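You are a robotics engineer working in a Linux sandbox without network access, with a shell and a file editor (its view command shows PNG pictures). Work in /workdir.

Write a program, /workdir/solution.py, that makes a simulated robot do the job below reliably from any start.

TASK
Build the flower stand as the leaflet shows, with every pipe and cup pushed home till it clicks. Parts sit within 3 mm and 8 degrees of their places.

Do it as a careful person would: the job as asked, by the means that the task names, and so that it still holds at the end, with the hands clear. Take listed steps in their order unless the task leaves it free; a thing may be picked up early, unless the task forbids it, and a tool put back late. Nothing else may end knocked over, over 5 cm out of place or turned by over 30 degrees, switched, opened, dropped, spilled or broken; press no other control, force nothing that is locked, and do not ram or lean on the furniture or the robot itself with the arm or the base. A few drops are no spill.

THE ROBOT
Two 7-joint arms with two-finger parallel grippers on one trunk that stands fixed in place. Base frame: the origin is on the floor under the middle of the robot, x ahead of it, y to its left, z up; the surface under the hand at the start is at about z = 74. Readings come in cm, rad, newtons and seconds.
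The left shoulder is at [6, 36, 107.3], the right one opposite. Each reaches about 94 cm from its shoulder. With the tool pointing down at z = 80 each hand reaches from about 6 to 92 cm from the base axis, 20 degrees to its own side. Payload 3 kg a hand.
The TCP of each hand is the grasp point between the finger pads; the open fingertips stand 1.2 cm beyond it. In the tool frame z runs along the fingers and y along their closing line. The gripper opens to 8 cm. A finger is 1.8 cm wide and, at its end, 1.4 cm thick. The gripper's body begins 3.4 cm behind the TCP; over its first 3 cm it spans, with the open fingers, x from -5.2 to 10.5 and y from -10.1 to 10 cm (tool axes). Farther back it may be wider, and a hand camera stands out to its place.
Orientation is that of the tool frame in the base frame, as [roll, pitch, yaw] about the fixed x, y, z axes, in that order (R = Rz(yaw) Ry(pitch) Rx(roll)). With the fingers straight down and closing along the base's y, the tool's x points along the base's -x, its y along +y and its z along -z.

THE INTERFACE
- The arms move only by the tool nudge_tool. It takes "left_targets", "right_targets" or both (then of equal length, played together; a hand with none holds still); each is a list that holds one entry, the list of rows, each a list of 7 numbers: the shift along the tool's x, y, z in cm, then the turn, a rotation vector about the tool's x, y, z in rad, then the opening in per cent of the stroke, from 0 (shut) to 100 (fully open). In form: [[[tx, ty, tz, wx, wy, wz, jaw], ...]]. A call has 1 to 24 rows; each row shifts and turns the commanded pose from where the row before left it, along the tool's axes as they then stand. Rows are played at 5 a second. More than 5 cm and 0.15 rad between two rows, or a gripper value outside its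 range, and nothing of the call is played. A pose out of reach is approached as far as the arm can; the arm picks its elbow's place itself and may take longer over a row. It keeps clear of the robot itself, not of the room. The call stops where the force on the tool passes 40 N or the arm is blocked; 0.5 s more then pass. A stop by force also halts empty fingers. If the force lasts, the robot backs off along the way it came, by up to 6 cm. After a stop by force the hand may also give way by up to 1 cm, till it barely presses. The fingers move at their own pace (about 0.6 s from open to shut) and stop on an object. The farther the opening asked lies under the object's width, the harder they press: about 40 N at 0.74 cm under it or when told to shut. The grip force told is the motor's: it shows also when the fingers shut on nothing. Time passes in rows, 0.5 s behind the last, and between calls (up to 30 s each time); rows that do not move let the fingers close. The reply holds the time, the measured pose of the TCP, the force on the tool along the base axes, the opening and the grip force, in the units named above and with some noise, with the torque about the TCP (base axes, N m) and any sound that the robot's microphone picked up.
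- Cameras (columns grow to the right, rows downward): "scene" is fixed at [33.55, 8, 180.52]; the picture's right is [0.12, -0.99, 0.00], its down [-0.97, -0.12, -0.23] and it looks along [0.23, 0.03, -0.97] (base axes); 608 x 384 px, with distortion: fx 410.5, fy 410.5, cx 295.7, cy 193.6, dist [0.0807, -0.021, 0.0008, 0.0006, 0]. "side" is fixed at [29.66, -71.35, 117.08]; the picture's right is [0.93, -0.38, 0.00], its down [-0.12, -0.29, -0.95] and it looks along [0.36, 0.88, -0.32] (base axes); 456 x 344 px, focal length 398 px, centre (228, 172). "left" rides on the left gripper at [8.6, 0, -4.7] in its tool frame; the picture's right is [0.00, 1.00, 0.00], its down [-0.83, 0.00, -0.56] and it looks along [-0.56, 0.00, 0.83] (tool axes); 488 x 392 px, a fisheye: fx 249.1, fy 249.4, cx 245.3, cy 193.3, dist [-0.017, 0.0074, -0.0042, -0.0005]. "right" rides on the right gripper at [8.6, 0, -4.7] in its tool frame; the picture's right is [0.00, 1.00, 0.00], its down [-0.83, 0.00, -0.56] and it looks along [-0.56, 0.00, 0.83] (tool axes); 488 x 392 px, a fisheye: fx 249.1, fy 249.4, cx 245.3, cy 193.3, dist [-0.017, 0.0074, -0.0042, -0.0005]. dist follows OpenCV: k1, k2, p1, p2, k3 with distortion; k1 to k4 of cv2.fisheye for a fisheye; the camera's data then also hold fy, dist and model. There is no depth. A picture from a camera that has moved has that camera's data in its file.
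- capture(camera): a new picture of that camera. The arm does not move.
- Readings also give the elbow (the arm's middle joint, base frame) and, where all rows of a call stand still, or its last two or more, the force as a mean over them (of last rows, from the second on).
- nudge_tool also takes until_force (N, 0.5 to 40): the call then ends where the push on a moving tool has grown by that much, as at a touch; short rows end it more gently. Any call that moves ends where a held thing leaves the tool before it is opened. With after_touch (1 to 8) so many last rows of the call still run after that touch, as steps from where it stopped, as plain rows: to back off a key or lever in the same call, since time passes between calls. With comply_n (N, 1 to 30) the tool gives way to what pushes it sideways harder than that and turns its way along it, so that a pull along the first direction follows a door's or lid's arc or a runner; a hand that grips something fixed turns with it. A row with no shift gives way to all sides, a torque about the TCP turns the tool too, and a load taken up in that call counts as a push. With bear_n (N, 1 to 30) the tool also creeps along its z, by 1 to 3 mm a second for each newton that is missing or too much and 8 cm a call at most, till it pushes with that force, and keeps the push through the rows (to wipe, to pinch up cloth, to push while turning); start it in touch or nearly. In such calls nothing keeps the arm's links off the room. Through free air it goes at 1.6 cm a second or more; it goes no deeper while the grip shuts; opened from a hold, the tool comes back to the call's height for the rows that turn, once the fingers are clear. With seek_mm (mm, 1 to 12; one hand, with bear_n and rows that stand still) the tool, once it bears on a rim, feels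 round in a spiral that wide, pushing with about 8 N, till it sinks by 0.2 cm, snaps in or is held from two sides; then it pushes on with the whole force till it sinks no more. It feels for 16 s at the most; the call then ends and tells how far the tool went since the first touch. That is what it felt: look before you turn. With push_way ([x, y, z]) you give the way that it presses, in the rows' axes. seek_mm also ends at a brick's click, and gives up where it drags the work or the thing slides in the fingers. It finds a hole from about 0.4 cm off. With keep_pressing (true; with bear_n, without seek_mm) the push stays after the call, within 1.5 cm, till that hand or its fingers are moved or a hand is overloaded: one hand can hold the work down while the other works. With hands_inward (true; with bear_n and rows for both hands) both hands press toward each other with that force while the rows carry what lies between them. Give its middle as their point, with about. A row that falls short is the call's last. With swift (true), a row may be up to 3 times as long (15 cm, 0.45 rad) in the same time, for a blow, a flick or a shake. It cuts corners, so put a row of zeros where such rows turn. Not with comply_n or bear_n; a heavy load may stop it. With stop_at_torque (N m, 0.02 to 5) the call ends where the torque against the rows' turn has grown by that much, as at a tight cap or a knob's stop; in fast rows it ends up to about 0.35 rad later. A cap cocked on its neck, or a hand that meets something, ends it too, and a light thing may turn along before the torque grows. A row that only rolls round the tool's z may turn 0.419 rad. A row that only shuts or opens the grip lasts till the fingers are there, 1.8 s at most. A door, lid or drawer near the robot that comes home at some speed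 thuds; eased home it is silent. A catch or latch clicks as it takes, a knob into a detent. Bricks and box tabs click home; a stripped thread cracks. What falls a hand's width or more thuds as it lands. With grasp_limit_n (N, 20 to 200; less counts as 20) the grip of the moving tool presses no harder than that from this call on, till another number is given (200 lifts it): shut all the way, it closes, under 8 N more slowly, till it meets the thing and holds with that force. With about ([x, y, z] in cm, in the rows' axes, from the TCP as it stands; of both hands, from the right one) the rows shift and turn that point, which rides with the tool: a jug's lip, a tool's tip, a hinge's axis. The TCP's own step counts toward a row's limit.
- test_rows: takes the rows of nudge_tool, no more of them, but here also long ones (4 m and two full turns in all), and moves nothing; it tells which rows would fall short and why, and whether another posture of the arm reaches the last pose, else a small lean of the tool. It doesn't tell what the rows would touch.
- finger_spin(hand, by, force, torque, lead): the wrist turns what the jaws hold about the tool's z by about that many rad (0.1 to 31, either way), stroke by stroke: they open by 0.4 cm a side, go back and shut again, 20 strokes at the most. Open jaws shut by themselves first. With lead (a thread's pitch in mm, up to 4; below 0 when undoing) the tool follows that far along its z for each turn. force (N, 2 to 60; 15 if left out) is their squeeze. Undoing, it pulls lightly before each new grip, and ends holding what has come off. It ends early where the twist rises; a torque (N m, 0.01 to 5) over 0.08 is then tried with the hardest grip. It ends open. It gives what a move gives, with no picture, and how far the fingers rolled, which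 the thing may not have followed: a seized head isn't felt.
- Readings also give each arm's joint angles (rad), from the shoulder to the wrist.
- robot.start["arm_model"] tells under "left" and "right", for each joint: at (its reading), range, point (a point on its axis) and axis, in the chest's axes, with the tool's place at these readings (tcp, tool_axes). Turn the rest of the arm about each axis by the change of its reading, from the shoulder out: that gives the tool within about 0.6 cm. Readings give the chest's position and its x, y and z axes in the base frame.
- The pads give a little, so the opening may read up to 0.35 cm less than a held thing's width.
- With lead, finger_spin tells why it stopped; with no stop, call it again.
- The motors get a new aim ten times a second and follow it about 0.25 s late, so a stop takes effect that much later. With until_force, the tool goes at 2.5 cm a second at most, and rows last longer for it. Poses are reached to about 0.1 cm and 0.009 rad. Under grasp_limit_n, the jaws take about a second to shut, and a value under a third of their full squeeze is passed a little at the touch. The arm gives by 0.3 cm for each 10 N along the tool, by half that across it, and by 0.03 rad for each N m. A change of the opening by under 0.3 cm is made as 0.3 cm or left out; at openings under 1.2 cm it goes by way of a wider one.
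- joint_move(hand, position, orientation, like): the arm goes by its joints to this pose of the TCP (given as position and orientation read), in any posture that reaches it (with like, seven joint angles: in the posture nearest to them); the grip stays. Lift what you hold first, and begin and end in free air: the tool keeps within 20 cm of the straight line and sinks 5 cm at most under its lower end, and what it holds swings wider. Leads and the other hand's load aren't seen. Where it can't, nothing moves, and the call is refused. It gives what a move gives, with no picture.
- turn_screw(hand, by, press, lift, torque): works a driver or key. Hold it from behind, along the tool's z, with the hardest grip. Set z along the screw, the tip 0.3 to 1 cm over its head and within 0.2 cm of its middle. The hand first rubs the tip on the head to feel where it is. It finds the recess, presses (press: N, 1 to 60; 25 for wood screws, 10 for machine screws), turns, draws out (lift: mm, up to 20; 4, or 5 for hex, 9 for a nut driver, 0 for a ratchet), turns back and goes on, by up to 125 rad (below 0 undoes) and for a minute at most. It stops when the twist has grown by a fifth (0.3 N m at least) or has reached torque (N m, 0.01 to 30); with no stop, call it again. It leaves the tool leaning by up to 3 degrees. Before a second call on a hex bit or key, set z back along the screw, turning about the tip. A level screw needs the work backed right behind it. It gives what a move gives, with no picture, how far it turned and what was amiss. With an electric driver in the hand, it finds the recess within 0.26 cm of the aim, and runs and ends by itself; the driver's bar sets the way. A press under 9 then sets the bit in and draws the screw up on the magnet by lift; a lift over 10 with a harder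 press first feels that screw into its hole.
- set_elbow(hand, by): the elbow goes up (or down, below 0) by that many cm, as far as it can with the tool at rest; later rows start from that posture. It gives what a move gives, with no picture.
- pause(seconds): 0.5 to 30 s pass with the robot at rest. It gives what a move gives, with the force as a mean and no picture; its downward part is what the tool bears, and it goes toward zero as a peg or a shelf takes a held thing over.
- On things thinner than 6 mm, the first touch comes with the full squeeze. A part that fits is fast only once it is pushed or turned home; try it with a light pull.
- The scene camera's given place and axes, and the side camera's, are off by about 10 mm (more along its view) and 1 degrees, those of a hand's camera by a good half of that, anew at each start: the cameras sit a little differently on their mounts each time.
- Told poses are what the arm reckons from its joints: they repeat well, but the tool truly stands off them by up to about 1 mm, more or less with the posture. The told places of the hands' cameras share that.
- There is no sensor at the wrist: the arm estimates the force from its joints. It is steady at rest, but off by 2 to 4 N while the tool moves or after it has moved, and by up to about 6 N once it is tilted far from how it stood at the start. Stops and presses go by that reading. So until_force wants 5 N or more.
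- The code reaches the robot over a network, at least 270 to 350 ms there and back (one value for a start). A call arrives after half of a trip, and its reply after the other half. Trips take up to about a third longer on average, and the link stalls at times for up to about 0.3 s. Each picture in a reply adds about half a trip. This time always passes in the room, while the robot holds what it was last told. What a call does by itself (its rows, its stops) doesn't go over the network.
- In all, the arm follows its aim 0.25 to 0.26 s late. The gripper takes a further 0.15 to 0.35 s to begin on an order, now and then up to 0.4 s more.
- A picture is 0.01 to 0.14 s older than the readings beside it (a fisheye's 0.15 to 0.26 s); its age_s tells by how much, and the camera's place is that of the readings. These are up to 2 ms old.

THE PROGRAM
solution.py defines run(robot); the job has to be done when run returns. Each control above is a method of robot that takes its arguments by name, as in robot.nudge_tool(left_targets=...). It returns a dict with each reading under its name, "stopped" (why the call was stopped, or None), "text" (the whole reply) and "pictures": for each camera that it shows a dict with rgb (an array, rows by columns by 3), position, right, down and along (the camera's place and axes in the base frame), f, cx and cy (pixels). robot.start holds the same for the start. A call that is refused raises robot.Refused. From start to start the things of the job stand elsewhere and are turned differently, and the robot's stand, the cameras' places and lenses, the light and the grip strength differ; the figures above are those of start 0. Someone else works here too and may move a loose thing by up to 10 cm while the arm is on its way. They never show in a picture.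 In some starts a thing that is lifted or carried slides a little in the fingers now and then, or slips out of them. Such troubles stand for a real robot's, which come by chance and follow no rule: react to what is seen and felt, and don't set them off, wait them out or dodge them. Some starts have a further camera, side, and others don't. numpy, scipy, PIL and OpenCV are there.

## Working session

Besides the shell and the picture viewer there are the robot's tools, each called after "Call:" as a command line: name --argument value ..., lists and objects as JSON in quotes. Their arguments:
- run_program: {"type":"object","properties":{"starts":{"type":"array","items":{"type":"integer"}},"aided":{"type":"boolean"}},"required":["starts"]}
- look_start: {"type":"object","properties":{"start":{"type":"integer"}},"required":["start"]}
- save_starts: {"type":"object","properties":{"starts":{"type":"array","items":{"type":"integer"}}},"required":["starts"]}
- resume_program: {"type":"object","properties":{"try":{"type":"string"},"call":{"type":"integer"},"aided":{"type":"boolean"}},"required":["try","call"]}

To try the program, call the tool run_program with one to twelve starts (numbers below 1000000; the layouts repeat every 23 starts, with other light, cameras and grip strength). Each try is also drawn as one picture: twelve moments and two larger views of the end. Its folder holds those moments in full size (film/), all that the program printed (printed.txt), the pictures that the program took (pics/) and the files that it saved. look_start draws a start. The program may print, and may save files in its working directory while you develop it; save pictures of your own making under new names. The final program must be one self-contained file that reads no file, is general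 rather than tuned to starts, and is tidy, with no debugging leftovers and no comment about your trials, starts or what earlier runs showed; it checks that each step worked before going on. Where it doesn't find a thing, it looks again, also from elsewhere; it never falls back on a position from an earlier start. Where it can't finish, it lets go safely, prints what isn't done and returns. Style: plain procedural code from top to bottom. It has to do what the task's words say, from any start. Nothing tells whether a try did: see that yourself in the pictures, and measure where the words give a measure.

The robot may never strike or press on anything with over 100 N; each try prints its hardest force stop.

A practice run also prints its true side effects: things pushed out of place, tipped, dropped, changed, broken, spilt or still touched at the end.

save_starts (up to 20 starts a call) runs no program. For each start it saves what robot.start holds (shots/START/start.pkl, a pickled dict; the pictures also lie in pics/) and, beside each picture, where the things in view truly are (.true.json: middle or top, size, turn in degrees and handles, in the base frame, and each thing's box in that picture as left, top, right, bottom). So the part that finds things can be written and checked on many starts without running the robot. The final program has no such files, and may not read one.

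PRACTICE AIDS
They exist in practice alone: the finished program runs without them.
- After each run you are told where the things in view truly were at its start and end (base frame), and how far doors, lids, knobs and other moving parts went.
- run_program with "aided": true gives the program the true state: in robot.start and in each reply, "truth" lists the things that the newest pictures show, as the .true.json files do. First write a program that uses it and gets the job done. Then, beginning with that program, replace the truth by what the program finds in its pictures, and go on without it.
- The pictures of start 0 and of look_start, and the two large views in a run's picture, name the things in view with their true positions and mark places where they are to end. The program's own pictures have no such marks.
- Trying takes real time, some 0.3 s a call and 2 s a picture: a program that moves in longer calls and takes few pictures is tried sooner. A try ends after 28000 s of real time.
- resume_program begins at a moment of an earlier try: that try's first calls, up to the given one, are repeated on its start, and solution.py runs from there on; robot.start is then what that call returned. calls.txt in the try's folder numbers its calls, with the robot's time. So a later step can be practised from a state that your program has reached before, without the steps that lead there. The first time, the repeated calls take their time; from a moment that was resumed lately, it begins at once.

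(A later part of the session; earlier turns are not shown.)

```bash
cd /workdir; cat dev/p2_shapes.py dev/p4_see.py
```

```text
# ---------------------------------------------------------------- the things of the job (cm)

DEPTH = 1.8
VOXEL = 0.1


def lathe(profile, colour, origin=(0, 0, 0), axis=Z):
    """A solid of revolution; the profile lists (height, radius) along the outside and on into a bore."""
    return frame(align(Z, np.array(axis, float)), origin), np.array(profile, float), colour


def spigot(r):
    return [(0, 0), (0, r - 0.1), (0.15, r)]


def socket(end, r):
    return [(end - 2.2, r + 0.35), (end, r + 0.35), (end, r + 0.03), (end - DEPTH, r + 0.03), (end - DEPTH, 0)]


def pipe(length, r, colour):
    return [lathe(spigot(r) + [(length - 2.6, r)] + socket(length, r), colour)]


def cup(r, rim):
    return [lathe(spigot(r) + [(DEPTH, r), (DEPTH, r + 0.35), (2.3, r + 0.35), (3.8, rim), (5.2, rim), (5.2, rim - 0.25),
                               (3.9, rim - 0.25), (3.0, 0)], "green")]


def ball(r, colour):
    a = np.linspace(0, math.pi, 13)
    return lathe(np.column_stack([-r * np.cos(a), r * np.sin(a)]), colour)


def rod(a, b, r, colour):
    return lathe([(0, r), (math.dist(a, b), r)], colour, a, np.subtract(b, a))


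def fork_arm(side, r):
    bend = [(0, 0, 4)] + [(side * (4.3 + 1.2 * math.sin(a)), 0, 5.2 - 1.2 * math.cos(a)) for a in np.linspace(0, math.pi / 2, 6)]
    return ([rod(a, b, 1.0, "white") for a, b in zip(bend, bend[1:])]
            + [lathe([(5.2, 1.0), (5.4, 1.0)] + socket(8.0, r), "white", (5.5 * side, 0, 0))])


def around(radius, step):
    n = max(8, round(2 * math.pi * radius / step))
    a = np.arange(n) * 2 * math.pi / n
    return np.column_stack([np.cos(a), np.sin(a), 0 * a])


def between(a, b, step):
    n = max(1, round(math.dist(a, b) / step))
    return a + (np.arange(n)[:, None] + 0.5) / n * np.subtract(b, a)


def table_of(*columns):
    n = max(len(c) for c in columns if np.ndim(c) == 2)
    return np.hstack([np.broadcast_to(c, (n, np.shape(c)[-1])) for c in columns])


def turned_shape(*pieces):
    """Flank and crease samples for outlines, a voxel solid for sight lines, and skin points for clearances."""
    flanks, creases, skin = [], [], []
    for T, profile, _ in pieces:
        R, steps = T[:3, :3], np.diff(profile, axis=0)
        normals = unit(steps[:, ::-1] * [-1, 1])
        for i, normal in enumerate(normals):
            if normal[1] > 0.2:
                hr = between(profile[i], profile[i + 1], 0.25)
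                flanks.append(table_of(carry(T, hr[:, :1] * Z), R[:, 2], hr[:, 1:], normal))
            if normal[1] > -0.2:
                skin += [carry(T, h * Z + r * around(r, 0.5)) for h, r in between(profile[i], profile[i + 1], 0.5)]
            h, r = profile[i]
            if i and steps[i - 1, 0] * steps[i, 1] < steps[i - 1, 1] * steps[i, 0]:
                out = around(r, 0.25)
                faces = [(n[0] * Z + n[1] * out) @ R.T for n in normals[i - 1:i + 1]]
                creases.append(table_of(carry(T, h * Z + r * out), np.cross(Z, out) @ R.T, *faces, [normal[1] < -0.9]))
    skin = np.vstack(skin)
    low = skin.min(0) - 3 * VOXEL
    cells = np.moveaxis(np.indices(np.ceil((skin.max(0) - low) / VOXEL).astype(int) + 3), 0, -1) * VOXEL + low
    solid, core = np.zeros(cells.shape[:3], bool), {}
    for T, profile, colour in pieces:
        section = np.zeros((800, 400), np.uint8)
        closed = np.vstack([profile, profile[[-1, 0]] * [1, 0]])
        cv2.fillPoly(section, [np.int32(np.round(closed[:, ::-1] * 50 + [0, 150]))], 1)
        depth = cv2.distanceTransform(section, cv2.DIST_L2, 5) / 50
        local = carry(inverse(T), cells)
        depth = depth[np.clip(np.int32(local[..., 2] * 50 + 150.5), 0, 799),
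                      np.minimum(np.int32(np.hypot(local[..., 0], local[..., 1]) * 50 + 0.5), 399)]
        solid |= depth > 0.1
        core.setdefault(colour, []).append(cells[depth > min(0.5, 0.8 * depth.max())])
    return dict(flanks=np.vstack(flanks), creases=np.vstack(creases), skin=skin, solid=solid, low=low,
                core={colour: np.vstack(points) for colour, points in core.items()})


def slab_shape(size, holes=()):
    half, creases = np.array(size) / 2, []
    for i, j, k in ((0, 1, 2), (1, 2, 0), (2, 0, 1)):
        for a in (-np.eye(3)[j], np.eye(3)[j]):
            for b in (-np.eye(3)[k], np.eye(3)[k]):
                along = np.eye(3)[i]
                creases.append(table_of(between((a + b - along) * half, (a + b + along) * half, 0.7), along, a, b, [0]))
    for x, y, r in holes:
        out = around(r, 0.25)
        creases.append(table_of([x, y, half[2]] + r * out, np.cross(Z, out), Z, -out, [1]))
    creases = np.vstack(creases)
    border = creases[creases[:, 2] > 0.9 * half[2], :3]
    return dict(flanks=np.zeros((0, 9)), creases=creases, half=half, holes=holes, skin=creases[:, :3],
                core={"wood": np.clip(border, 1.2 - half, half - 1.2) * [1, 1, 0]})


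def fingers_shape():
    """The edges of the open fingers that the hand's own camera sees."""
    lines = [((0.6, 4.15, 1.17), (0.6, 4.8, 1.17)), ((0.88, 4.94, -0.4), (0.88, 4.94, 0.8)),
             ((0.7, 4.85, -0.53), (-0.7, 4.85, -0.53)), ((-0.88, 4.1, -0.53), (-0.88, 4.7, -0.53)),
             ((-0.88, 4.0, -0.4), (-0.88, 4.0, 0.0)), ((0.88, 5.43, -0.4), (0.88, 5.43, 0.8)),
             ((0.9, 5.65, -0.75), (1.04, 6.45, -2.05)), ((1.05, 6.55, -2.4), (1.05, 6.55, -3.1))]
    lines = np.vstack([lines, np.array(lines) * [1, -1, 1]])
    creases = np.vstack([table_of(between(a, b, 0.1), unit(b - a), X, Z, [1]) for a, b in lines])
    return dict(flanks=np.zeros((0, 9)), creases=creases, skin=creases[:, :3])


SHAPES = {
    "fingers": fingers_shape(),
    "board": slab_shape((35, 76, 0.9)),
    "block": slab_shape((25.6, 19.6, 1.6), [(-10, -7.2, 0.85), (-10, -0.5, 1.05), (-10, 7, 1.05),
                                            (0, -5, 0.85), (0, 5, 1.05), (10, 1, 1.05)]),
    "rest": slab_shape((24.6, 3.0, 1.5)),
    "leaflet": slab_shape((35, 47, 1.0)),
    "hub": turned_shape(ball(1.7, "grey"), lathe([(1.0, 1.35)] + socket(3.9, 1.0), "grey"),
                        *[lathe([(1.0, 1.35)] + socket(3.6, 1.0), "grey", axis=turn(Z, a) @ X) for a in (0, 90, 180, 270)]),
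    "leg": turned_shape(lathe(spigot(1.0) + [(9.3, 1.0)], "white"),
                        lathe([(9.0, 0), (9.0, 1.4), (9.3, 1.7), (11.5, 1.7), (11.8, 1.4), (11.8, 0)], "dark")),
    "upright": turned_shape(*pipe(9.3, 1.0, "grey")),
    "ring": turned_shape(lathe([(0, 2), (0, 2.9), (2, 2.9), (2, 1.5), (0, 1.5), (0, 2)], "dark")),
    "fork": turned_shape(lathe(spigot(1.0) + [(DEPTH, 1.0), (DEPTH, 1.3), (4.0, 1.3)], "white"),
                         *fork_arm(1, 1.0), *fork_arm(-1, 0.8)),
    "long riser": turned_shape(*pipe(9.8, 1.0, "white")),
    "short riser": turned_shape(*pipe(6.6, 0.8, "white")),
    "wide cup": turned_shape(*cup(1.0, 2.6)),
    "narrow cup": turned_shape(*cup(0.8, 2.0)),
}

# How each thing can rest on a level surface: its lean from upright and its roll about its own axis, and the turn that brings it onto itself.
RESTS = {
    "board": [(0, 0, 180)], "block": [(0, 0, 360)],
    "hub": [(0, 0, 90)], "leg": [(89, 0, 360)], "ring": [(0, 0, 1)],
    "upright": [(87, 0, 360)], "long riser": [(87, 0, 360)], "short riser": [(85, 0, 360)],
    "fork": [(0, 0, 360), (91, 90, 360), (91, -90, 360)],
    "wide cup": [(0, 0, 1), (67, 0, 360), (90, 0, 360), (180, 0, 1)],
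    "narrow cup": [(0, 0, 1), (72, 0, 360), (90, 0, 360), (180, 0, 1)],
}
# Further leans and rolls, for a part that lies over an edge or on another thing.
LEANS = {
    "hub": [(17, 0), (20, 45), (60, 45), (180, 0)], "ring": [(12, 0), (25, 0)], "fork": [(78, 90), (78, -90), (103, 90), (103, -90)],
    **{name: [(77, 0), (98, 0), (66, 0), (109, 0)] for name in ("leg", "upright", "long riser", "short riser")},
    **{name: [(55, 0), (80, 0), (103, 0), (165, 0)] for name in ("wide cup", "narrow cup")},
}
LEGS = ["leg 1", "leg 2", "leg 3", "leg 4"]
PARTS = ["hub"] + LEGS + ["upright", "ring", "fork", "long riser", "short riser", "wide cup", "narrow cup"]
FIXTURES = ["board", "block", "rest", "leaflet"]


def kind_of(name):
    return name.rstrip(" 1234")


def shape_of(name):
    return SHAPES[kind_of(name)]


def middle_of(name):
    skin = shape_of(name)["skin"]
    return (skin.min(0) + skin.max(0)) / 2


def resting(name, lean, roll):
    """The pose in which a thing rests on the plane z = 0 with its middle over the origin."""
    R = turn(Y, lean) @ turn(Z, roll)
    return frame(R, -(R @ middle_of(name)) * [1, 1, 0] - Z * (shape_of(name)["creases"][:, :3] @ R[2]).min())


# ---------------------------------------------------------------- pictures, and fitting shapes to their edges

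NOMINAL_MOUNT = frame(np.column_stack([Y, (-0.828, 0, -0.561), (-0.561, 0, 0.828)]), (8.6, 0, -4.72))
MOUNTS = {hand: NOMINAL_MOUNT.copy() for hand in HANDS}
POSES = {}
HELD = {}
FIXED = [1e-4] * 6
ROLLED = [frame(p=r * way) for r in (0.9, 2.0) for way in around(r, 1)]
SLID = [frame(turn(Y, pitch), (x, 0, z)) for pitch in (0, 12, -12, 25, -25) for x, z in ((0, 0), (0.7, 0), (-0.7, 0), (0, 0.7), (0, -0.7))][1:]


def pose_in(view, name):
    """POSES holds a thing's pose in the base frame, or in the tool frame while a hand holds it."""
    return view["tools"][HELD[name]] @ POSES[name] if name in HELD else POSES[name]


def camera_of(view):
    return view["tools"][view["hand"]] @ MOUNTS[view["hand"]]


def project(view, points):
    local, lens = carry(inverse(camera_of(view)), points), view["lens"]
    r = np.hypot(local[..., 0], local[..., 1]) + 1e-9
    t = np.minimum(np.arctan2(r, local[..., 2]), 1.5)
    k, tt = lens["dist"], t * t
    s = t * (1 + tt * (k[0] + tt * (k[1] + tt * (k[2] + tt * k[3])))) / r
    return np.stack([lens["cx"] + lens["f"] * s * local[..., 0], lens["cy"] + lens["fy"] * s * local[..., 1]], -1).astype(np.float32)


def sample(image, pixels, how=cv2.INTER_LINEAR):
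    return cv2.remap(image, np.atleast_2d(pixels[..., 0]), np.atleast_2d(pixels[..., 1]), how).reshape(pixels.shape[:-1] + image.shape[2:])


def free_range(view):
    """For each pixel, how far the camera sees before a gripper or the rim of the lens is in the way."""
    rows, columns = np.indices(view["image"].shape[:2])
    inside = (np.hypot(columns - view["lens"]["cx"], rows - view["lens"]["cy"]) < 236) & (rows > 3) & (rows < rows.max() - 3)
    free, eye = np.where(inside, 1e3, 0).astype(np.float32), camera_of(view)[:3, 3]
    for hand in HANDS:
        for corners in gripper_blocks(view["widths"][hand]):
            corners = carry(view["tools"][hand], corners)
            if angle(corners.mean(0) - eye, camera_of(view)[:3, 2]) < 80:
                patch = cv2.fillConvexPoly(np.zeros(free.shape, np.uint8), cv2.convexHull(np.int32(project(view, corners))), 1)
                free[patch > 0] = np.minimum(free[patch > 0], np.linalg.norm(corners - eye, axis=1).min())
    return cv2.erode(free, np.ones((7, 7)))


def outline(shape, eye):
    """Points and outward normals of the edges that a shape shows to an eye, in the shape's own frame."""
    centre, axis, r, rise, spread = np.split(shape["flanks"], [3, 6, 7, 8], axis=1)
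    height = ((eye - centre) * axis).sum(1, keepdims=True)
    aside = eye - centre - height * axis
    cos = (spread * r - rise * height) / (spread * np.linalg.norm(aside, axis=1, keepdims=True) + 1e-9)
    seen, points, normals = np.abs(cos[:, 0]) < 1, [], []
    for sign in (1, -1):
        out = cos * unit(aside) + sign * np.sqrt(np.maximum(1 - cos ** 2, 0)) * np.cross(axis, unit(aside))
        points.append((centre + r * out)[seen])
        normals.append((rise * axis + spread * out)[seen])
    spot, along, face, other, always = np.split(shape["creases"], [3, 6, 9, 12], axis=1)
    shown = [((eye - spot) * n).sum(1) > 0 for n in (face, other)]
    seen = np.where(always[:, 0] > 0, shown[0], shown[0] != shown[1])
    across = unit(np.cross(along, eye - spot))
    across *= np.where((across * np.where(always > 0, other, face + other)).sum(1, keepdims=True) < 0, -1, 1)
    return np.vstack(points + [spot[seen]]), np.vstack(normals + [across[seen]])


def hidden(shape, points, eye):
    if "half" in shape:
        ends = (np.array([-1, 1])[:, None, None] * (shape["half"] - 0.15) - points) / (eye - points + 1e-9)
        return np.maximum(ends.min(0).max(1), 0) < np.minimum(ends.max(0).min(1), 1)
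    ray, middle = unit(eye - points), shape["low"] + VOXEL / 2 * np.array(shape["solid"].shape)
    radius, nearest = np.linalg.norm(middle - shape["low"]), ((middle - points) * ray).sum(1)
    hit = np.linalg.norm(points + np.maximum(nearest, 0)[:, None] * ray - middle, axis=1) < radius
    steps = np.maximum(nearest[hit, None] - radius, 0) + np.arange(0, 2 * radius, 0.15)
    steps = np.minimum(steps, np.linalg.norm(eye - points[hit], axis=1, keepdims=True))
    cells = np.int32((points[hit, None] + steps[..., None] * ray[hit, None] - shape["low"]) / VOXEL + 0.5)
    hit[hit] = shape["solid"].ravel()[np.ravel_multi_index(np.moveaxis(cells, -1, 0), shape["solid"].shape, mode="clip")].any(1)
    return hit


def visible_edges(view, name, screens=POSES):
    eye, T = camera_of(view)[:3, 3], pose_in(view, name)
    points, normals = outline(shape_of(name), carry(inverse(T), eye))
    if name.startswith("fingers"):
        seen = np.full(len(points), HELD[name] == view["hand"])
    else:
        placed = carry(T, points)
        seen = sample(view["free"], project(view, placed), cv2.INTER_NEAREST) > np.linalg.norm(placed - eye, axis=1)
        for other in screens:
            if seen.any() and not other.startswith("fingers"):
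                back = inverse(pose_in(view, other))
                seen[seen] = ~hidden(shape_of(other), carry(back, placed[seen]), carry(back, eye))
    return points[seen], normals[seen]


def find_edges(view, points, normals, reach):
    """How many pixels out along its normal each edge lies in the picture, how clear it is, and a pixel's size there."""
    pixel = np.linalg.norm(points - camera_of(view)[:3, 3], axis=1) / view["lens"]["f"]
    offsets = np.arange(-reach - 1.5, reach + 1.6, 0.5)
    start = project(view, points)
    way = project(view, points + normals * pixel[:, None]) - start
    profile = sample(view["image"], np.float32(start[:, None] + offsets[:, None] * way[:, None]), cv2.INTER_CUBIC)
    slope = np.linalg.norm(profile[:, 4:] - profile[:, :-4], axis=2) / view["grain"]
    before, here, after, offsets = slope[:, :-2], slope[:, 1:-1], slope[:, 2:], offsets[3:-3]
    worth = np.sqrt(here) * (here >= before) * (here >= after) * np.exp(-0.7 * (offsets / reach) ** 2)
    best = np.arange(len(points)), worth.argmax(1)
    shift = 0.25 * (before - after)[best] / np.minimum((before - 2 * here + after)[best], -1e-6)
    spot, tangent = start + offsets[best[1], None] * way, way[:, ::-1] * [1, -1]
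    ends = sample(view["image"], np.float32([spot + 1.5 * tangent, spot - 1.5 * tangent]))
    crossing = np.maximum(((ends[0] - ends[1]) ** 2).sum(1) / view["grain"] ** 2 - 3, 0)
    clear = (worth[best] > 0) * here[best] ** 2 / (here[best] ** 2 + 9 + 2 * crossing)
    return offsets[best[1]] + np.clip(shift, -0.25, 0.25), clear, pixel


def fit(bodies, views, reaches, mount=FIXED):
    """Moves rigid bodies, each given as (names, spread of shift in cm and turn in degrees), onto the pictures' edges."""
    spreads = [spread for _, spread in bodies] + [mount] * len(HANDS)
    prior = (np.array(spreads) * ([1] * 3 + [math.pi / 180] * 3)).ravel() ** -2.0
    moved, edges = np.zeros(len(prior)), {}
    for n, reach in enumerate(reaches):
        information, pull = np.diag(prior), -prior * moved
        pivots = [carry(POSES[names[0]], middle_of(names[0])) for names, _ in bodies]
        for v, view in enumerate(views):
            camera = camera_of(view)
            for b, (names, _) in enumerate(bodies):
                if n % 4 == 0:
                    edges.update({(v, name): visible_edges(view, name) for name in names})
                local = np.vstack([carry(POSES[name], edges[v, name][0]) for name in names])
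                across = np.vstack([edges[v, name][1] @ POSES[name][:3, :3].T for name in names])
                if len(local) == 0:
                    continue
                parent = view["tools"][HELD[names[0]]] if names[0] in HELD else np.eye(4)
                points, normals = carry(parent, local), across @ parent[:3, :3].T
                miss, clear, pixel = find_edges(view, points, normals, reach)
                weight = clear / (1 + (miss / (0.35 * reach)) ** 2) / (1.5 * pixel) ** 2
                J = np.hstack([across, np.cross(local - pivots[b], across), -normals @ camera[:3, :3],
                               -np.cross(points - camera[:3, 3], normals) @ camera[:3, :3]])
                slots = np.r_[6 * b + np.arange(6), 6 * (len(bodies) + HANDS.index(view["hand"])) + np.arange(6)]
                information[np.ix_(slots, slots)] += J.T @ (J * weight[:, None])
                pull[slots] += J.T @ (weight * miss * pixel)
        step = np.linalg.solve(information, pull)
        moved += step
        step = step.reshape(-1, 6)
        for (names, _), pivot, change in zip(bodies, pivots, step):
            for name in names:
                POSES[name] = frame(p=pivot) @ twist(change) @ frame(p=-pivot) @ POSES[name]
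        for hand, change in zip(HANDS, step[len(bodies):]):
            MOUNTS[hand] = MOUNTS[hand] @ twist(change)


def all_round(good, normals):
    """Blends the mean goodness of an outline's points with that of the points that face its weakest direction."""
    weights, mean = np.maximum(normals @ around(1, 0.4).T, 0) ** 4, good.mean(-1, keepdims=True)
    return np.sqrt(mean * (good @ weights + 2 * mean) / (weights.sum(0) + 2)).min(-1)


def support(names, views):
    """How well the pictures bear out a body's outline (0 to 1), and how much of it they show."""
    rows = [np.zeros((0, 4))]
    for view in views:
        for name in names:
            T = pose_in(view, name)
            points, normals = visible_edges(view, name)
            if len(points):
                normals = normals @ T[:3, :3].T
                miss, clear, pixel = find_edges(view, carry(T, points), normals, 2)
                rows.append(np.column_stack([normals, clear * np.exp(-0.5 * (miss / np.maximum(1, 0.07 / pixel)) ** 2)]))
    rows = np.vstack(rows)
    return float(all_round(rows[:, 3], rows[:, :3])) if len(rows) >= 20 else 0.0, len(rows)


def track(names, views, spread, nudges=()):
    """Fits a body close to where it is believed to be; a freer fit, from there or from nearby poses, has to suit the pictures better."""
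    believed, marks = {name: POSES[name] for name in names}, shape_of(names[0])["skin"][::50]
    fit([(names, 0.15 * np.array(spread))], views, [4, 3, 2, 2])
    best, best_share = {name: POSES[name] for name in names}, support(names, views)[0]
    for n, nudge in enumerate([np.eye(4), *nudges]):
        POSES.update({name: nudge @ believed[name] for name in names})
        fit([(names, spread)], views, [10, 8, 6, 4, 3, 3, 2, 2])
        share, jump = support(names, views)[0], np.linalg.norm(carry(POSES[names[0]] - best[names[0]], marks), axis=1).max()
        if share > (max(best_share + 0.06, 0.42) if n else best_share + 0.03) + 0.02 * min(jump, 2):
            best, best_share = {name: POSES[name] for name in names}, share
        if best_share > (0.8 if len(names) == 1 else 0.5):
            break
    POSES.update(best)
    return best_share


def make_view(hand, picture, readings):
    image = cv2.GaussianBlur(picture["rgb"].astype(np.float32), (0, 0), 0.6)
    grain = np.median(np.linalg.norm(image[40:250, 82:412] - image[40:250, 80:410], axis=2))
    view = dict(hand=hand, lens=picture, image=image, grain=max(grain, 2.0),
                tools={h: tool_pose(readings, h) for h in HANDS}, widths={h: readings[h + "_gripper_width"] for h in HANDS})
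    view["free"] = free_range(view)
    return view
```

```bash
cd /workdir; cat dev/p5_find.py
```

```text
# ---------------------------------------------------------------- finding things

COLOURS = ["wood", "white", "grey", "dark", "green"]
CASTS = {}
CELL, LAYER, LAYERS = 0.3, 0.6, 18
TABLE = 74.0
SURE = 0.6
BARE = {}
DOUBTED = []


def seat_camera(hand, views):
    """Finds how the camera sits on its mount, roughly, from where it sees the open fingers."""
    views = [view for view in views if view["hand"] == hand]
    shade = cv2.GaussianBlur(np.mean([np.log(view["image"].mean(2) + 20) for view in views], 0), (0, 0), 1.5)
    slope = np.dstack([cv2.Sobel(shade, cv2.CV_32F, 1, 0), cv2.Sobel(shade, cv2.CV_32F, 0, 1)])
    view = dict(views[0], tools={hand: np.eye(4)})
    points, normals = (column[::3] for column in outline(SHAPES["fingers"], MOUNTS[hand][:3, 3]))
    way = unit(project(view, points + 0.05 * normals) - project(view, points))
    shifts = np.indices((33, 25, 33)).reshape(3, -1).T * 0.14 - [2.24, 1.68, 2.24]
    scores = [np.tanh(np.abs((sample(slope, project(view, points - part[:, None])) * way).sum(2))).sum(1)
              for part in np.array_split(shifts, 8)]
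    MOUNTS[hand] = shifted(MOUNTS[hand], shifts[np.argmax(np.concatenate(scores))])


def ramp(value, zero, one):
    return np.clip((value - zero) / (one - zero), 0, 1)


def warmth_of(image):
    return (image[..., 0] - image[..., 2]) / (image.mean(2) + 10)


def colours_of(view):
    """How much each pixel looks like each of COLOURS, whatever the light."""
    if "colours" not in view:
        image = view["image"]
        shade = image.mean(2)
        wood = ramp(warmth_of(image) - CASTS[view["hand"]], 0.15, 0.35)
        green = ramp((image[..., 1] - np.maximum(image[..., 0], image[..., 2])) / (shade + 10), 0.08, 0.25)
        light = cv2.medianBlur(np.uint8(shade / (1.25 - 0.25 * wood))[::4, ::4].copy(), 25)
        shade = shade / (cv2.resize(light, shade.shape[::-1]) + 1.0)
        plain = (1 - wood) * (1 - green)
        view["colours"] = np.float32([wood, plain * ramp(shade, 0.7, 1.15), plain * ramp(shade, 0.25, 0.5) * ramp(shade, 1.3, 0.9),
                                      (1 - green) * ramp(shade, 0.8, 0.55), green])
    return view["colours"]


def colour_match(names, views):
    votes = []
    for view, name in itertools.product(views, names):
        for colour, core in shape_of(name)["core"].items():
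            pixels = project(view, carry(pose_in(view, name), core[::len(core) // 40 + 1]))
            votes += list(sample(colours_of(view)[COLOURS.index(colour)], pixels)[sample(view["free"], pixels, cv2.INTER_NEAREST) > 100])
    return np.mean(votes) if votes else 0.0


def edge_layers(views, low, high, layers=LAYERS):
    """Level slices through the space over the table, holding the edge directions and colours on which the views agree."""
    size = np.int32((np.array(high) - low) / CELL / 4) + 1
    grid = (np.moveaxis(np.indices(size), 0, -1) * 4 + 1.5) * CELL + low
    total = np.zeros((layers, 8, *(4 * size)), np.float32)
    for view in views:
        eye, image = camera_of(view)[:3, 3], cv2.GaussianBlur(view["image"], (0, 0), 0.7)
        for layer, sums in enumerate(total):
            points = np.dstack([grid, np.full(size, TABLE + 0.2 + layer * LAYER)])
            pixels = cv2.resize(project(view, points), None, fx=4, fy=4)
            sight = np.linalg.norm(points - eye, axis=2)
            weight = cv2.resize(np.float32(ramp((eye[2] - points[..., 2]) / sight, 0.5, 0.8) * 35 / sight), None, fx=4, fy=4)
            weight *= sample(view["free"], pixels, cv2.INTER_NEAREST) > 100
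            flat = sample(image, pixels)
            dx, dy = (cv2.Sobel(flat, cv2.CV_32F, *order, scale=0.25 / view["grain"]) for order in ((0, 1), (1, 0)))
            xx, yy, xy = (cv2.transform(a * b, np.ones((1, 3))) for a, b in ((dx, dx), (dy, dy), (dx, dy)))
            sums[:2] += np.array([xx - yy, 2 * xy]) * (weight / (0.6 * (xx + yy) + 0.6 * cv2.GaussianBlur(xx + yy, (0, 0), 2) + 16))
            sums[2:7] += np.array([sample(plane, pixels) for plane in colours_of(view)]) * weight
            sums[7] += weight
    total[:, :7] /= total[:, 7:] + 0.15
    return dict(low=np.array(low), layers=total[:, :7])


def guesses(names, inner, rest, period, space, floors):
    """The poses, best first, at which a body in one resting pose matches the slices, on floors given by their heights over the table."""
    layers, found, edges, cores = space["layers"], [], [], []
    for name, T in zip(names, rest @ inner):
        shape, eye = shape_of(name), carry(inverse(T), [0.01, 0, 60])
        points, normals = outline(shape, eye)
        normals = normals @ T[:3, :3].T
        edges.append(table_of(carry(T, points) + 0.05 * normals, normals)[~hidden(shape, points, eye)])
        cores += [table_of(carry(T, core[::len(core) // 12 + 1]), [2 + COLOURS.index(c)]) for c, core in shape["core"].items()]
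    edges, cores = (rows[rows[:, 2] < LAYER * len(layers) - max(floors) - 0.3] for rows in (np.vstack(edges), np.vstack(cores)))
    lengthwise = np.abs(edges[:, 3]) > np.abs(edges[:, 4])
    groups = [group[np.linspace(0, len(group) - 1, 22).astype(int)] for group in (edges[lengthwise], edges[~lengthwise])]
    for floor in floors:
        best, best_yaw = np.zeros((2, *layers.shape[2:]), np.float32)
        for yaw in np.arange(0, period, min(10, 45 / np.hypot(edges[:, 0], edges[:, 1]).max())):
            R, sums, terms = turn(Z, yaw), np.zeros((3, *best.shape), np.float32), [(2, p, int(p[3]), 1 / len(cores)) for p in cores]
            for which, group in enumerate(groups):
                for point, twice in zip(group, 2 * (np.arctan2(group[:, 4], group[:, 3]) + math.radians(yaw))):
                    terms += [(which, point, 0, math.cos(twice) / len(group)), (which, point, 1, math.sin(twice) / len(group))]
            for which, point, channel, weight in terms:
                x, y, z = (round(v) for v in (R @ point[:3] + Z * (floor - 0.2)) / [CELL, CELL, LAYER])
                into = sums[which, max(-x, 0):best.shape[0] - max(x, 0), max(-y, 0):best.shape[1] - max(y, 0)]
                cv2.scaleAdd(layers[max(z, 0), channel, max(x, 0):, max(y, 0):][:into.shape[0], :into.shape[1]], weight, into, into)
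            score = np.sqrt(np.maximum(sums[0], 0) * np.maximum(sums[1], 0)) * (0.1 + sums[2])
            best_yaw[score > best] = yaw
            best = np.maximum(best, score)
        for x, y in np.argwhere((best == cv2.dilate(best, np.ones((7, 7)))) & (best > 0.2 * best.max())):
            spot = [*(space["low"] + CELL * np.array([x, y])), TABLE + floor]
            found.append((best[x, y], frame(turn(Z, best_yaw[x, y]), spot) @ rest))
    return sorted(found, key=lambda guess: -guess[0])


def slab_gap(points, slabs=FIXTURES, holes=False):
    """How far points are from the table and the slabs on it; below zero inside them."""
    gap = points[..., 2] - TABLE
    for name in slabs:
        if name in POSES:
            local = carry(inverse(POSES[name]), points)
            out = np.concatenate([np.abs(local[..., :2]), local[..., 2:]], -1) - SHAPES[name]["half"]
            distance = np.linalg.norm(np.maximum(out, 0), axis=-1) + np.minimum(out.max(-1), 0)
            for x, y, r in SHAPES[name]["holes"] if holes else []:
                distance[np.linalg.norm(local[..., :2] - [x, y], axis=-1) < r + 0.5] = np.inf
            gap = np.minimum(gap, distance)
    return gap


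def skin_of(names):
    return np.vstack([carry(POSES[name], shape_of(name)["skin"]) for name in names])


def floor_gaps(names):
    return slab_gap(skin_of(names), [name for name in ("board", "block") if name not in names], True)


def bearing_gap(names):
    """How far a body is from resting in balance on the table, a slab or other parts; below zero if it is sunk into a floor."""
    skin, gaps = skin_of(names), floor_gaps(names)
    others = [name for name in PARTS if name in POSES and name not in names and name not in HELD]
    if gaps.min() < -0.4 or names[0] in FIXTURES:
        return gaps.min()
    if others:
        gaps = np.minimum(gaps, cKDTree(skin_of(others)[::2]).query(skin, distance_upper_bound=2)[0])
    sides = (skin - skin.mean(0)) @ around(1, 1).T > -1.5
    return np.where(sides, gaps[:, None], np.inf).min(0).max()


def overlaps(names):
    own, others = ([carry(POSES[name], core[::9]) for name in group for core in shape_of(name)["core"].values()]
                   for group in (names, [name for name in PARTS if name in POSES and name not in names]))
    return names[0] in PARTS and bool(others) and (cKDTree(np.vstack(others)).query(np.vstack(own), distance_upper_bound=0.7)[0] < 0.7).mean() > 0.05


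def worth_of(names, views):
    """How believable it is that a body lies at its pose: by its outline, its colour, and by resting in plain sight."""
    share, length = support(names, views)
    whole = sum(len(visible_edges(view, name, names)[0]) for view in views for name in names)
    gap, middle = bearing_gap(names), carry(POSES[names[0]], middle_of(names[0]))
    lies = ramp(min(gap, slab_gap(skin_of(names), ["leaflet"]).min()), -1.0, -0.4) * (0.6 + 0.4 * ramp(gap, 1.3, 0.5)) * (not overlaps(names))
    doubts = sum(kind == kind_of(names[0]) and math.dist(spot, middle) < 2.5 for kind, spot in DOUBTED)
    return share * (0.5 + 0.5 * colour_match(names, views)) * ramp(length / (whole + 1), 0.1, 0.6) * ramp(length, 20, 320) ** 0.5 * lies * 0.8 ** doubts


def best_views(names, views, count=5):
    """The views that show a body most, and from nearest."""
    marks = skin_of(names)[::40]
    sizes = np.array([(sample(view["free"], project(view, marks), cv2.INTER_NEAREST) > 100).mean()
                      / np.linalg.norm(marks.mean(0) - camera_of(view)[:3, 3]) for view in views])
    return [views[i] for i in np.argsort(-sizes)[:count] if sizes[i] > 0]


def edge_match(name, views, twists):
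    """A quick measure of how well a part's outline falls on the pictures' edges, for each of many twists about its middle."""
    pose, middle, turns = POSES[name], carry(POSES[name], middle_of(name)), Rotation.from_rotvec(-twists[:, 3:]).as_matrix()
    good, ways = [np.zeros((len(twists), 1))], [Z[None]]
    for view in views:
        points, normals = (column[::3] for column in visible_edges(view, name))
        if len(points):
            ways.append(normals @ pose[:3, :3].T)
            points = (carry(pose, points) - middle) @ turns + middle + twists[:, None, :3]
            pixels = project(view, points)
            out = 1.5 * unit(project(view, points + 0.1 * ways[-1] @ turns) - pixels)
            across, along = (((sample(view["image"], pixels + step) - sample(view["image"], pixels - step)) ** 2).sum(2)
                             for step in (out, out[..., ::-1] * np.float32([1, -1])))
            good.append(across / (across + 4 * along + 20 * view["grain"] ** 2))
    return all_round(np.hstack(good), np.vstack(ways))


def look_alikes(name, views, count):
    """Of many moves that slide a part, tip it or turn it end for end, those that suit the pictures best."""
    start, middle, moves = POSES[name], carry(POSES[name], middle_of(name)), []
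    for half_turn in (np.eye(4), turned_about(middle, turn(start[:3, 2] if name == "fork" else Z, 180))):
        POSES[name], best = half_turn @ start, np.zeros((40, 6))
        for scale in (1, 0.3):
            twists = best.repeat(30, 0) + scale * RANDOM.normal(0, [0.7, 0.7, 0.4, 0.13, 0.13, 0.2], (1200, 6))
            twists[:, :2] += scale * RANDOM.normal(0, 0.8, (1200, 1)) * start[:2, 2]
            best = twists[np.argsort(-edge_match(name, views, twists))[:40]]
        moves += [frame(p=middle) @ twist(change) @ frame(p=-middle) @ half_turn for change in best[:count // 2]]
    POSES[name] = start
    return moves


def locate(names, views, space, floors, hunches=(), tries=10):
    """Searches the slices and the hunches for a rigid body and leaves it at its most believable pose. Tells how believable that is."""
    name, found = names[0], [(0, np.eye(4))]
    inner = np.array([inverse(POSES[name]) @ POSES[part] for part in names] if len(names) > 1 else [np.eye(4)])
    single = name in PARTS and len(names) == 1
    rests = [(resting(name, lean, roll), period if len(names) == 1 else 360) for lean, roll, period in RESTS[kind_of(name)]]
    if len(names) > len(LEGS):
        rests = [(frame(turn(Z, -45) @ POSES[name][:3, :3], rests[0][0][:3, 3]), 90)]

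    def weigh(pose):
        POSES.update(zip(names, pose @ inner))
        close = best_views(names, views)
        fit([(names, [1, 1, 0.4, 8, 8, 15] if single else [1, 1, 0.2, 0.2, 0.2, 5])], close, [5, 4, 3, 3, 2, 2, 2, 2] if single else [8, 6, 5, 4, 3, 2])
        found.append((worth_of(names, close), POSES[name]))
        TRACE.append((name, *found[-1])) if TRACE else 0  # DEV
        found.sort(key=lambda entry: -entry[0])

    def search(rest, period, count):
        tried = []
        for _, pose in guesses(names, inner, rest, period, space, floors)[:150]:
            POSES.update(zip(names, pose @ inner))
            marks = skin_of(names)[::40]
            if not any(np.abs(marks - other).max() < 0.9 for other in tried) and -1.1 < bearing_gap(names) < 1.8 and not overlaps(names):
                tried.append(marks)
                weigh(pose)
            if len(tried) > count:
                break

    for rest, period in rests:
        search(rest, period, tries / len(rests))
    for pose in hunches:
        if found[0][0] < SURE:
            weigh(pose)
    for lean, roll in LEANS[kind_of(name)] if single else []:
        if found[0][0] < SURE:
            search(resting(name, lean, roll), 360, 4)
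    for n, rank in enumerate((0, 1, 2, 3, 4, 0) if single else []):
        places = [pose for i, (_, pose) in enumerate(found) if all(np.linalg.norm(carry(pose - past, middle_of(name))) > 2.5 for _, past in found[:i])]
        POSES[name] = pose = places[min(rank, len(places) - 1)]
        for change in look_alikes(name, best_views(names, views), 6) if found[0][0] < SURE or n == 0 else []:
            weigh(change @ pose)
    POSES.update(zip(names, found[0][1] @ inner))
    return found[0][0]


def calibrate(views, names, reaches):
    """Fits the cameras' mounts together with the open fingers and the things named."""
    fingers = {"fingers %d" % (i + 1): hand for i, hand in enumerate(HANDS)}
    HELD.update(fingers)
    POSES.update({name: np.eye(4) for name in fingers})
    fit([([name], FIXED) for name in fingers]
        + [([name], [1, 1, 1, 0.1, 0.1, 3] if name in FIXTURES else [1, 1, 1, 8, 8, 8]) for name in names], views, reaches, [1, 1, 1, 1.5, 1.5, 1.5])
    for name in fingers:
        del HELD[name], POSES[name]
    for view in views:
        view["free"] = free_range(view)


def find_board(views):
    for hand in HANDS:
        seat_camera(hand, views)
    calibrate(views, [], [4, 3, 2, 2])
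    for hand in HANDS:
        CASTS[hand] = min(np.percentile(warmth_of(v["image"])[v["free"] > 100], 25) for v in views if v["hand"] == hand)
    found = locate(["board"], views, edge_layers(views, (20, -75), (115, 75), 3), [0.0], tries=3) > 0.03
    if POSES["board"][0, 0] < 0:
        POSES["board"] = POSES["board"] @ frame(turn(Z, 180))
    return found


def stereo_points(views):
    """Points in the room at which features of two views meet."""
    features, points = [], [np.zeros((0, 3))]
    for view in views:
        lens = view["lens"]
        spots, looks = cv2.SIFT_create(contrastThreshold=0.02).detectAndCompute(lens["rgb"], np.uint8(view["free"] > 100))
        if len(spots) > 10:
            K = np.array([[lens["f"], 0, lens["cx"]], [0, lens["fy"], lens["cy"]], [0, 0, 1]])
            flat = cv2.fisheye.undistortPoints(np.float64([[spot.pt] for spot in spots]), K, np.float64(lens["dist"]))[:, 0]
            features.append((camera_of(view)[:3, 3], unit(table_of(flat, [1])) @ camera_of(view)[:3, :3].T, looks))
    for (a, rays_a, looks_a), (b, rays_b, looks_b) in itertools.combinations(features, 2):
        pairs = [(m.queryIdx, m.trainIdx) for m, rival in cv2.BFMatcher().knnMatch(looks_a, looks_b, 2) if m.distance < 0.75 * rival.distance]
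        if pairs and 8 < math.dist(a, b) < 45:
            u, w = rays_a[np.array(pairs)[:, 0]], rays_b[np.array(pairs)[:, 1]]
            across, sine = unit(np.cross(u, w)), np.linalg.norm(np.cross(u, w), axis=1) + 1e-9
            depth = (np.cross(b - a, w) * across).sum(1) / sine
            points.append((a + depth[:, None] * u)[(np.abs(across @ (b - a)) < 0.3) & (depth > 10) & (depth < 80) & (sine > 0.14)])
    return np.vstack(points)


def find_leaflet(views):
    """Finds the leaflet as the steep plane that holds most features, so that the arms can keep off it."""
    points = stereo_points(views)
    points, sheet = points[slab_gap(points) > 2.5], []
    for a, b, c in RANDOM.choice(points, (500, 3)) if len(points) else []:
        normal = unit(np.cross(b - a, c - a))
        inliers = points[np.abs((points - a) @ normal) < 0.5]
        if 0.2 < abs(normal[2]) < 0.85 and len(inliers) > len(sheet):
            sheet = inliers
    if len(sheet) > 30:
        middle = sheet.mean(0)
        normal = np.linalg.svd(sheet - middle, full_matrices=False)[2][2]
        normal *= np.sign(normal[2])
        side = unit(np.cross(normal, Z))
        up = np.cross(side, normal)
        middle += side * np.percentile((sheet - middle) @ side, [1.5, 98.5]).mean() + up * (17 - (middle[2] - TABLE) / up[2])
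        POSES["leaflet"] = frame(np.column_stack([up, side, normal]), middle - 0.4 * normal)


def find_bare_table(views):
    """Maps, for the table beside the board, how far each spot is from any edge, mark or thing."""
    low = POSES["board"][:2, 3] - [35, 75]
    grid = np.dstack([np.moveaxis(np.indices((140, 300)), 0, -1) * 0.5 + low, np.full((140, 300), TABLE)])
    rough, seen = np.zeros((2, *grid.shape[:2]))
    for view in views:
        pixels = project(view, grid)
        weight = (sample(view["free"], pixels, cv2.INTER_NEAREST) > 100) * ramp(unit(camera_of(view)[:3, 3] - grid)[..., 2], 0.5, 0.8)
        flat = np.log(sample(cv2.GaussianBlur(view["image"], (0, 0), 0.8), pixels) + 25)
        rough += weight * np.linalg.norm(np.dstack([cv2.Sobel(flat, -1, 1, 0), cv2.Sobel(flat, -1, 0, 1)]), axis=2) / 8
        seen += weight
    beside = slab_gap(grid + 0.01 * Z - Z * TABLE + Z * POSES["board"][2, 3], ["board"]) > 0
    smooth = np.uint8((rough < 0.035 * seen) & (seen > 0.7) & beside)
    labels = cv2.connectedComponents(smooth, connectivity=4)[1]
    touching = np.unique(labels[(cv2.dilate(np.uint8(~beside), np.ones((11, 11))) > 0) & (smooth > 0)])
    BARE.update(low=low, room=0.5 * cv2.distanceTransform(np.uint8(np.isin(labels, touching)), cv2.DIST_L2, 5))


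def find_rest(views):
    """The notched rest is mostly hidden; it lies across under the legs."""
    under = np.median([carry(POSES[leg], 2.5 * Z) for leg in LEGS if leg in POSES], 0)
    POSES["rest"] = frame(POSES["board"][:3, :3], [*under[:2], TABLE + 1.65])
    fit([(["rest"], [1, 1, 0.1, 0.1, 0.1, 2])], views, [6, 5, 4, 3, 2])
```

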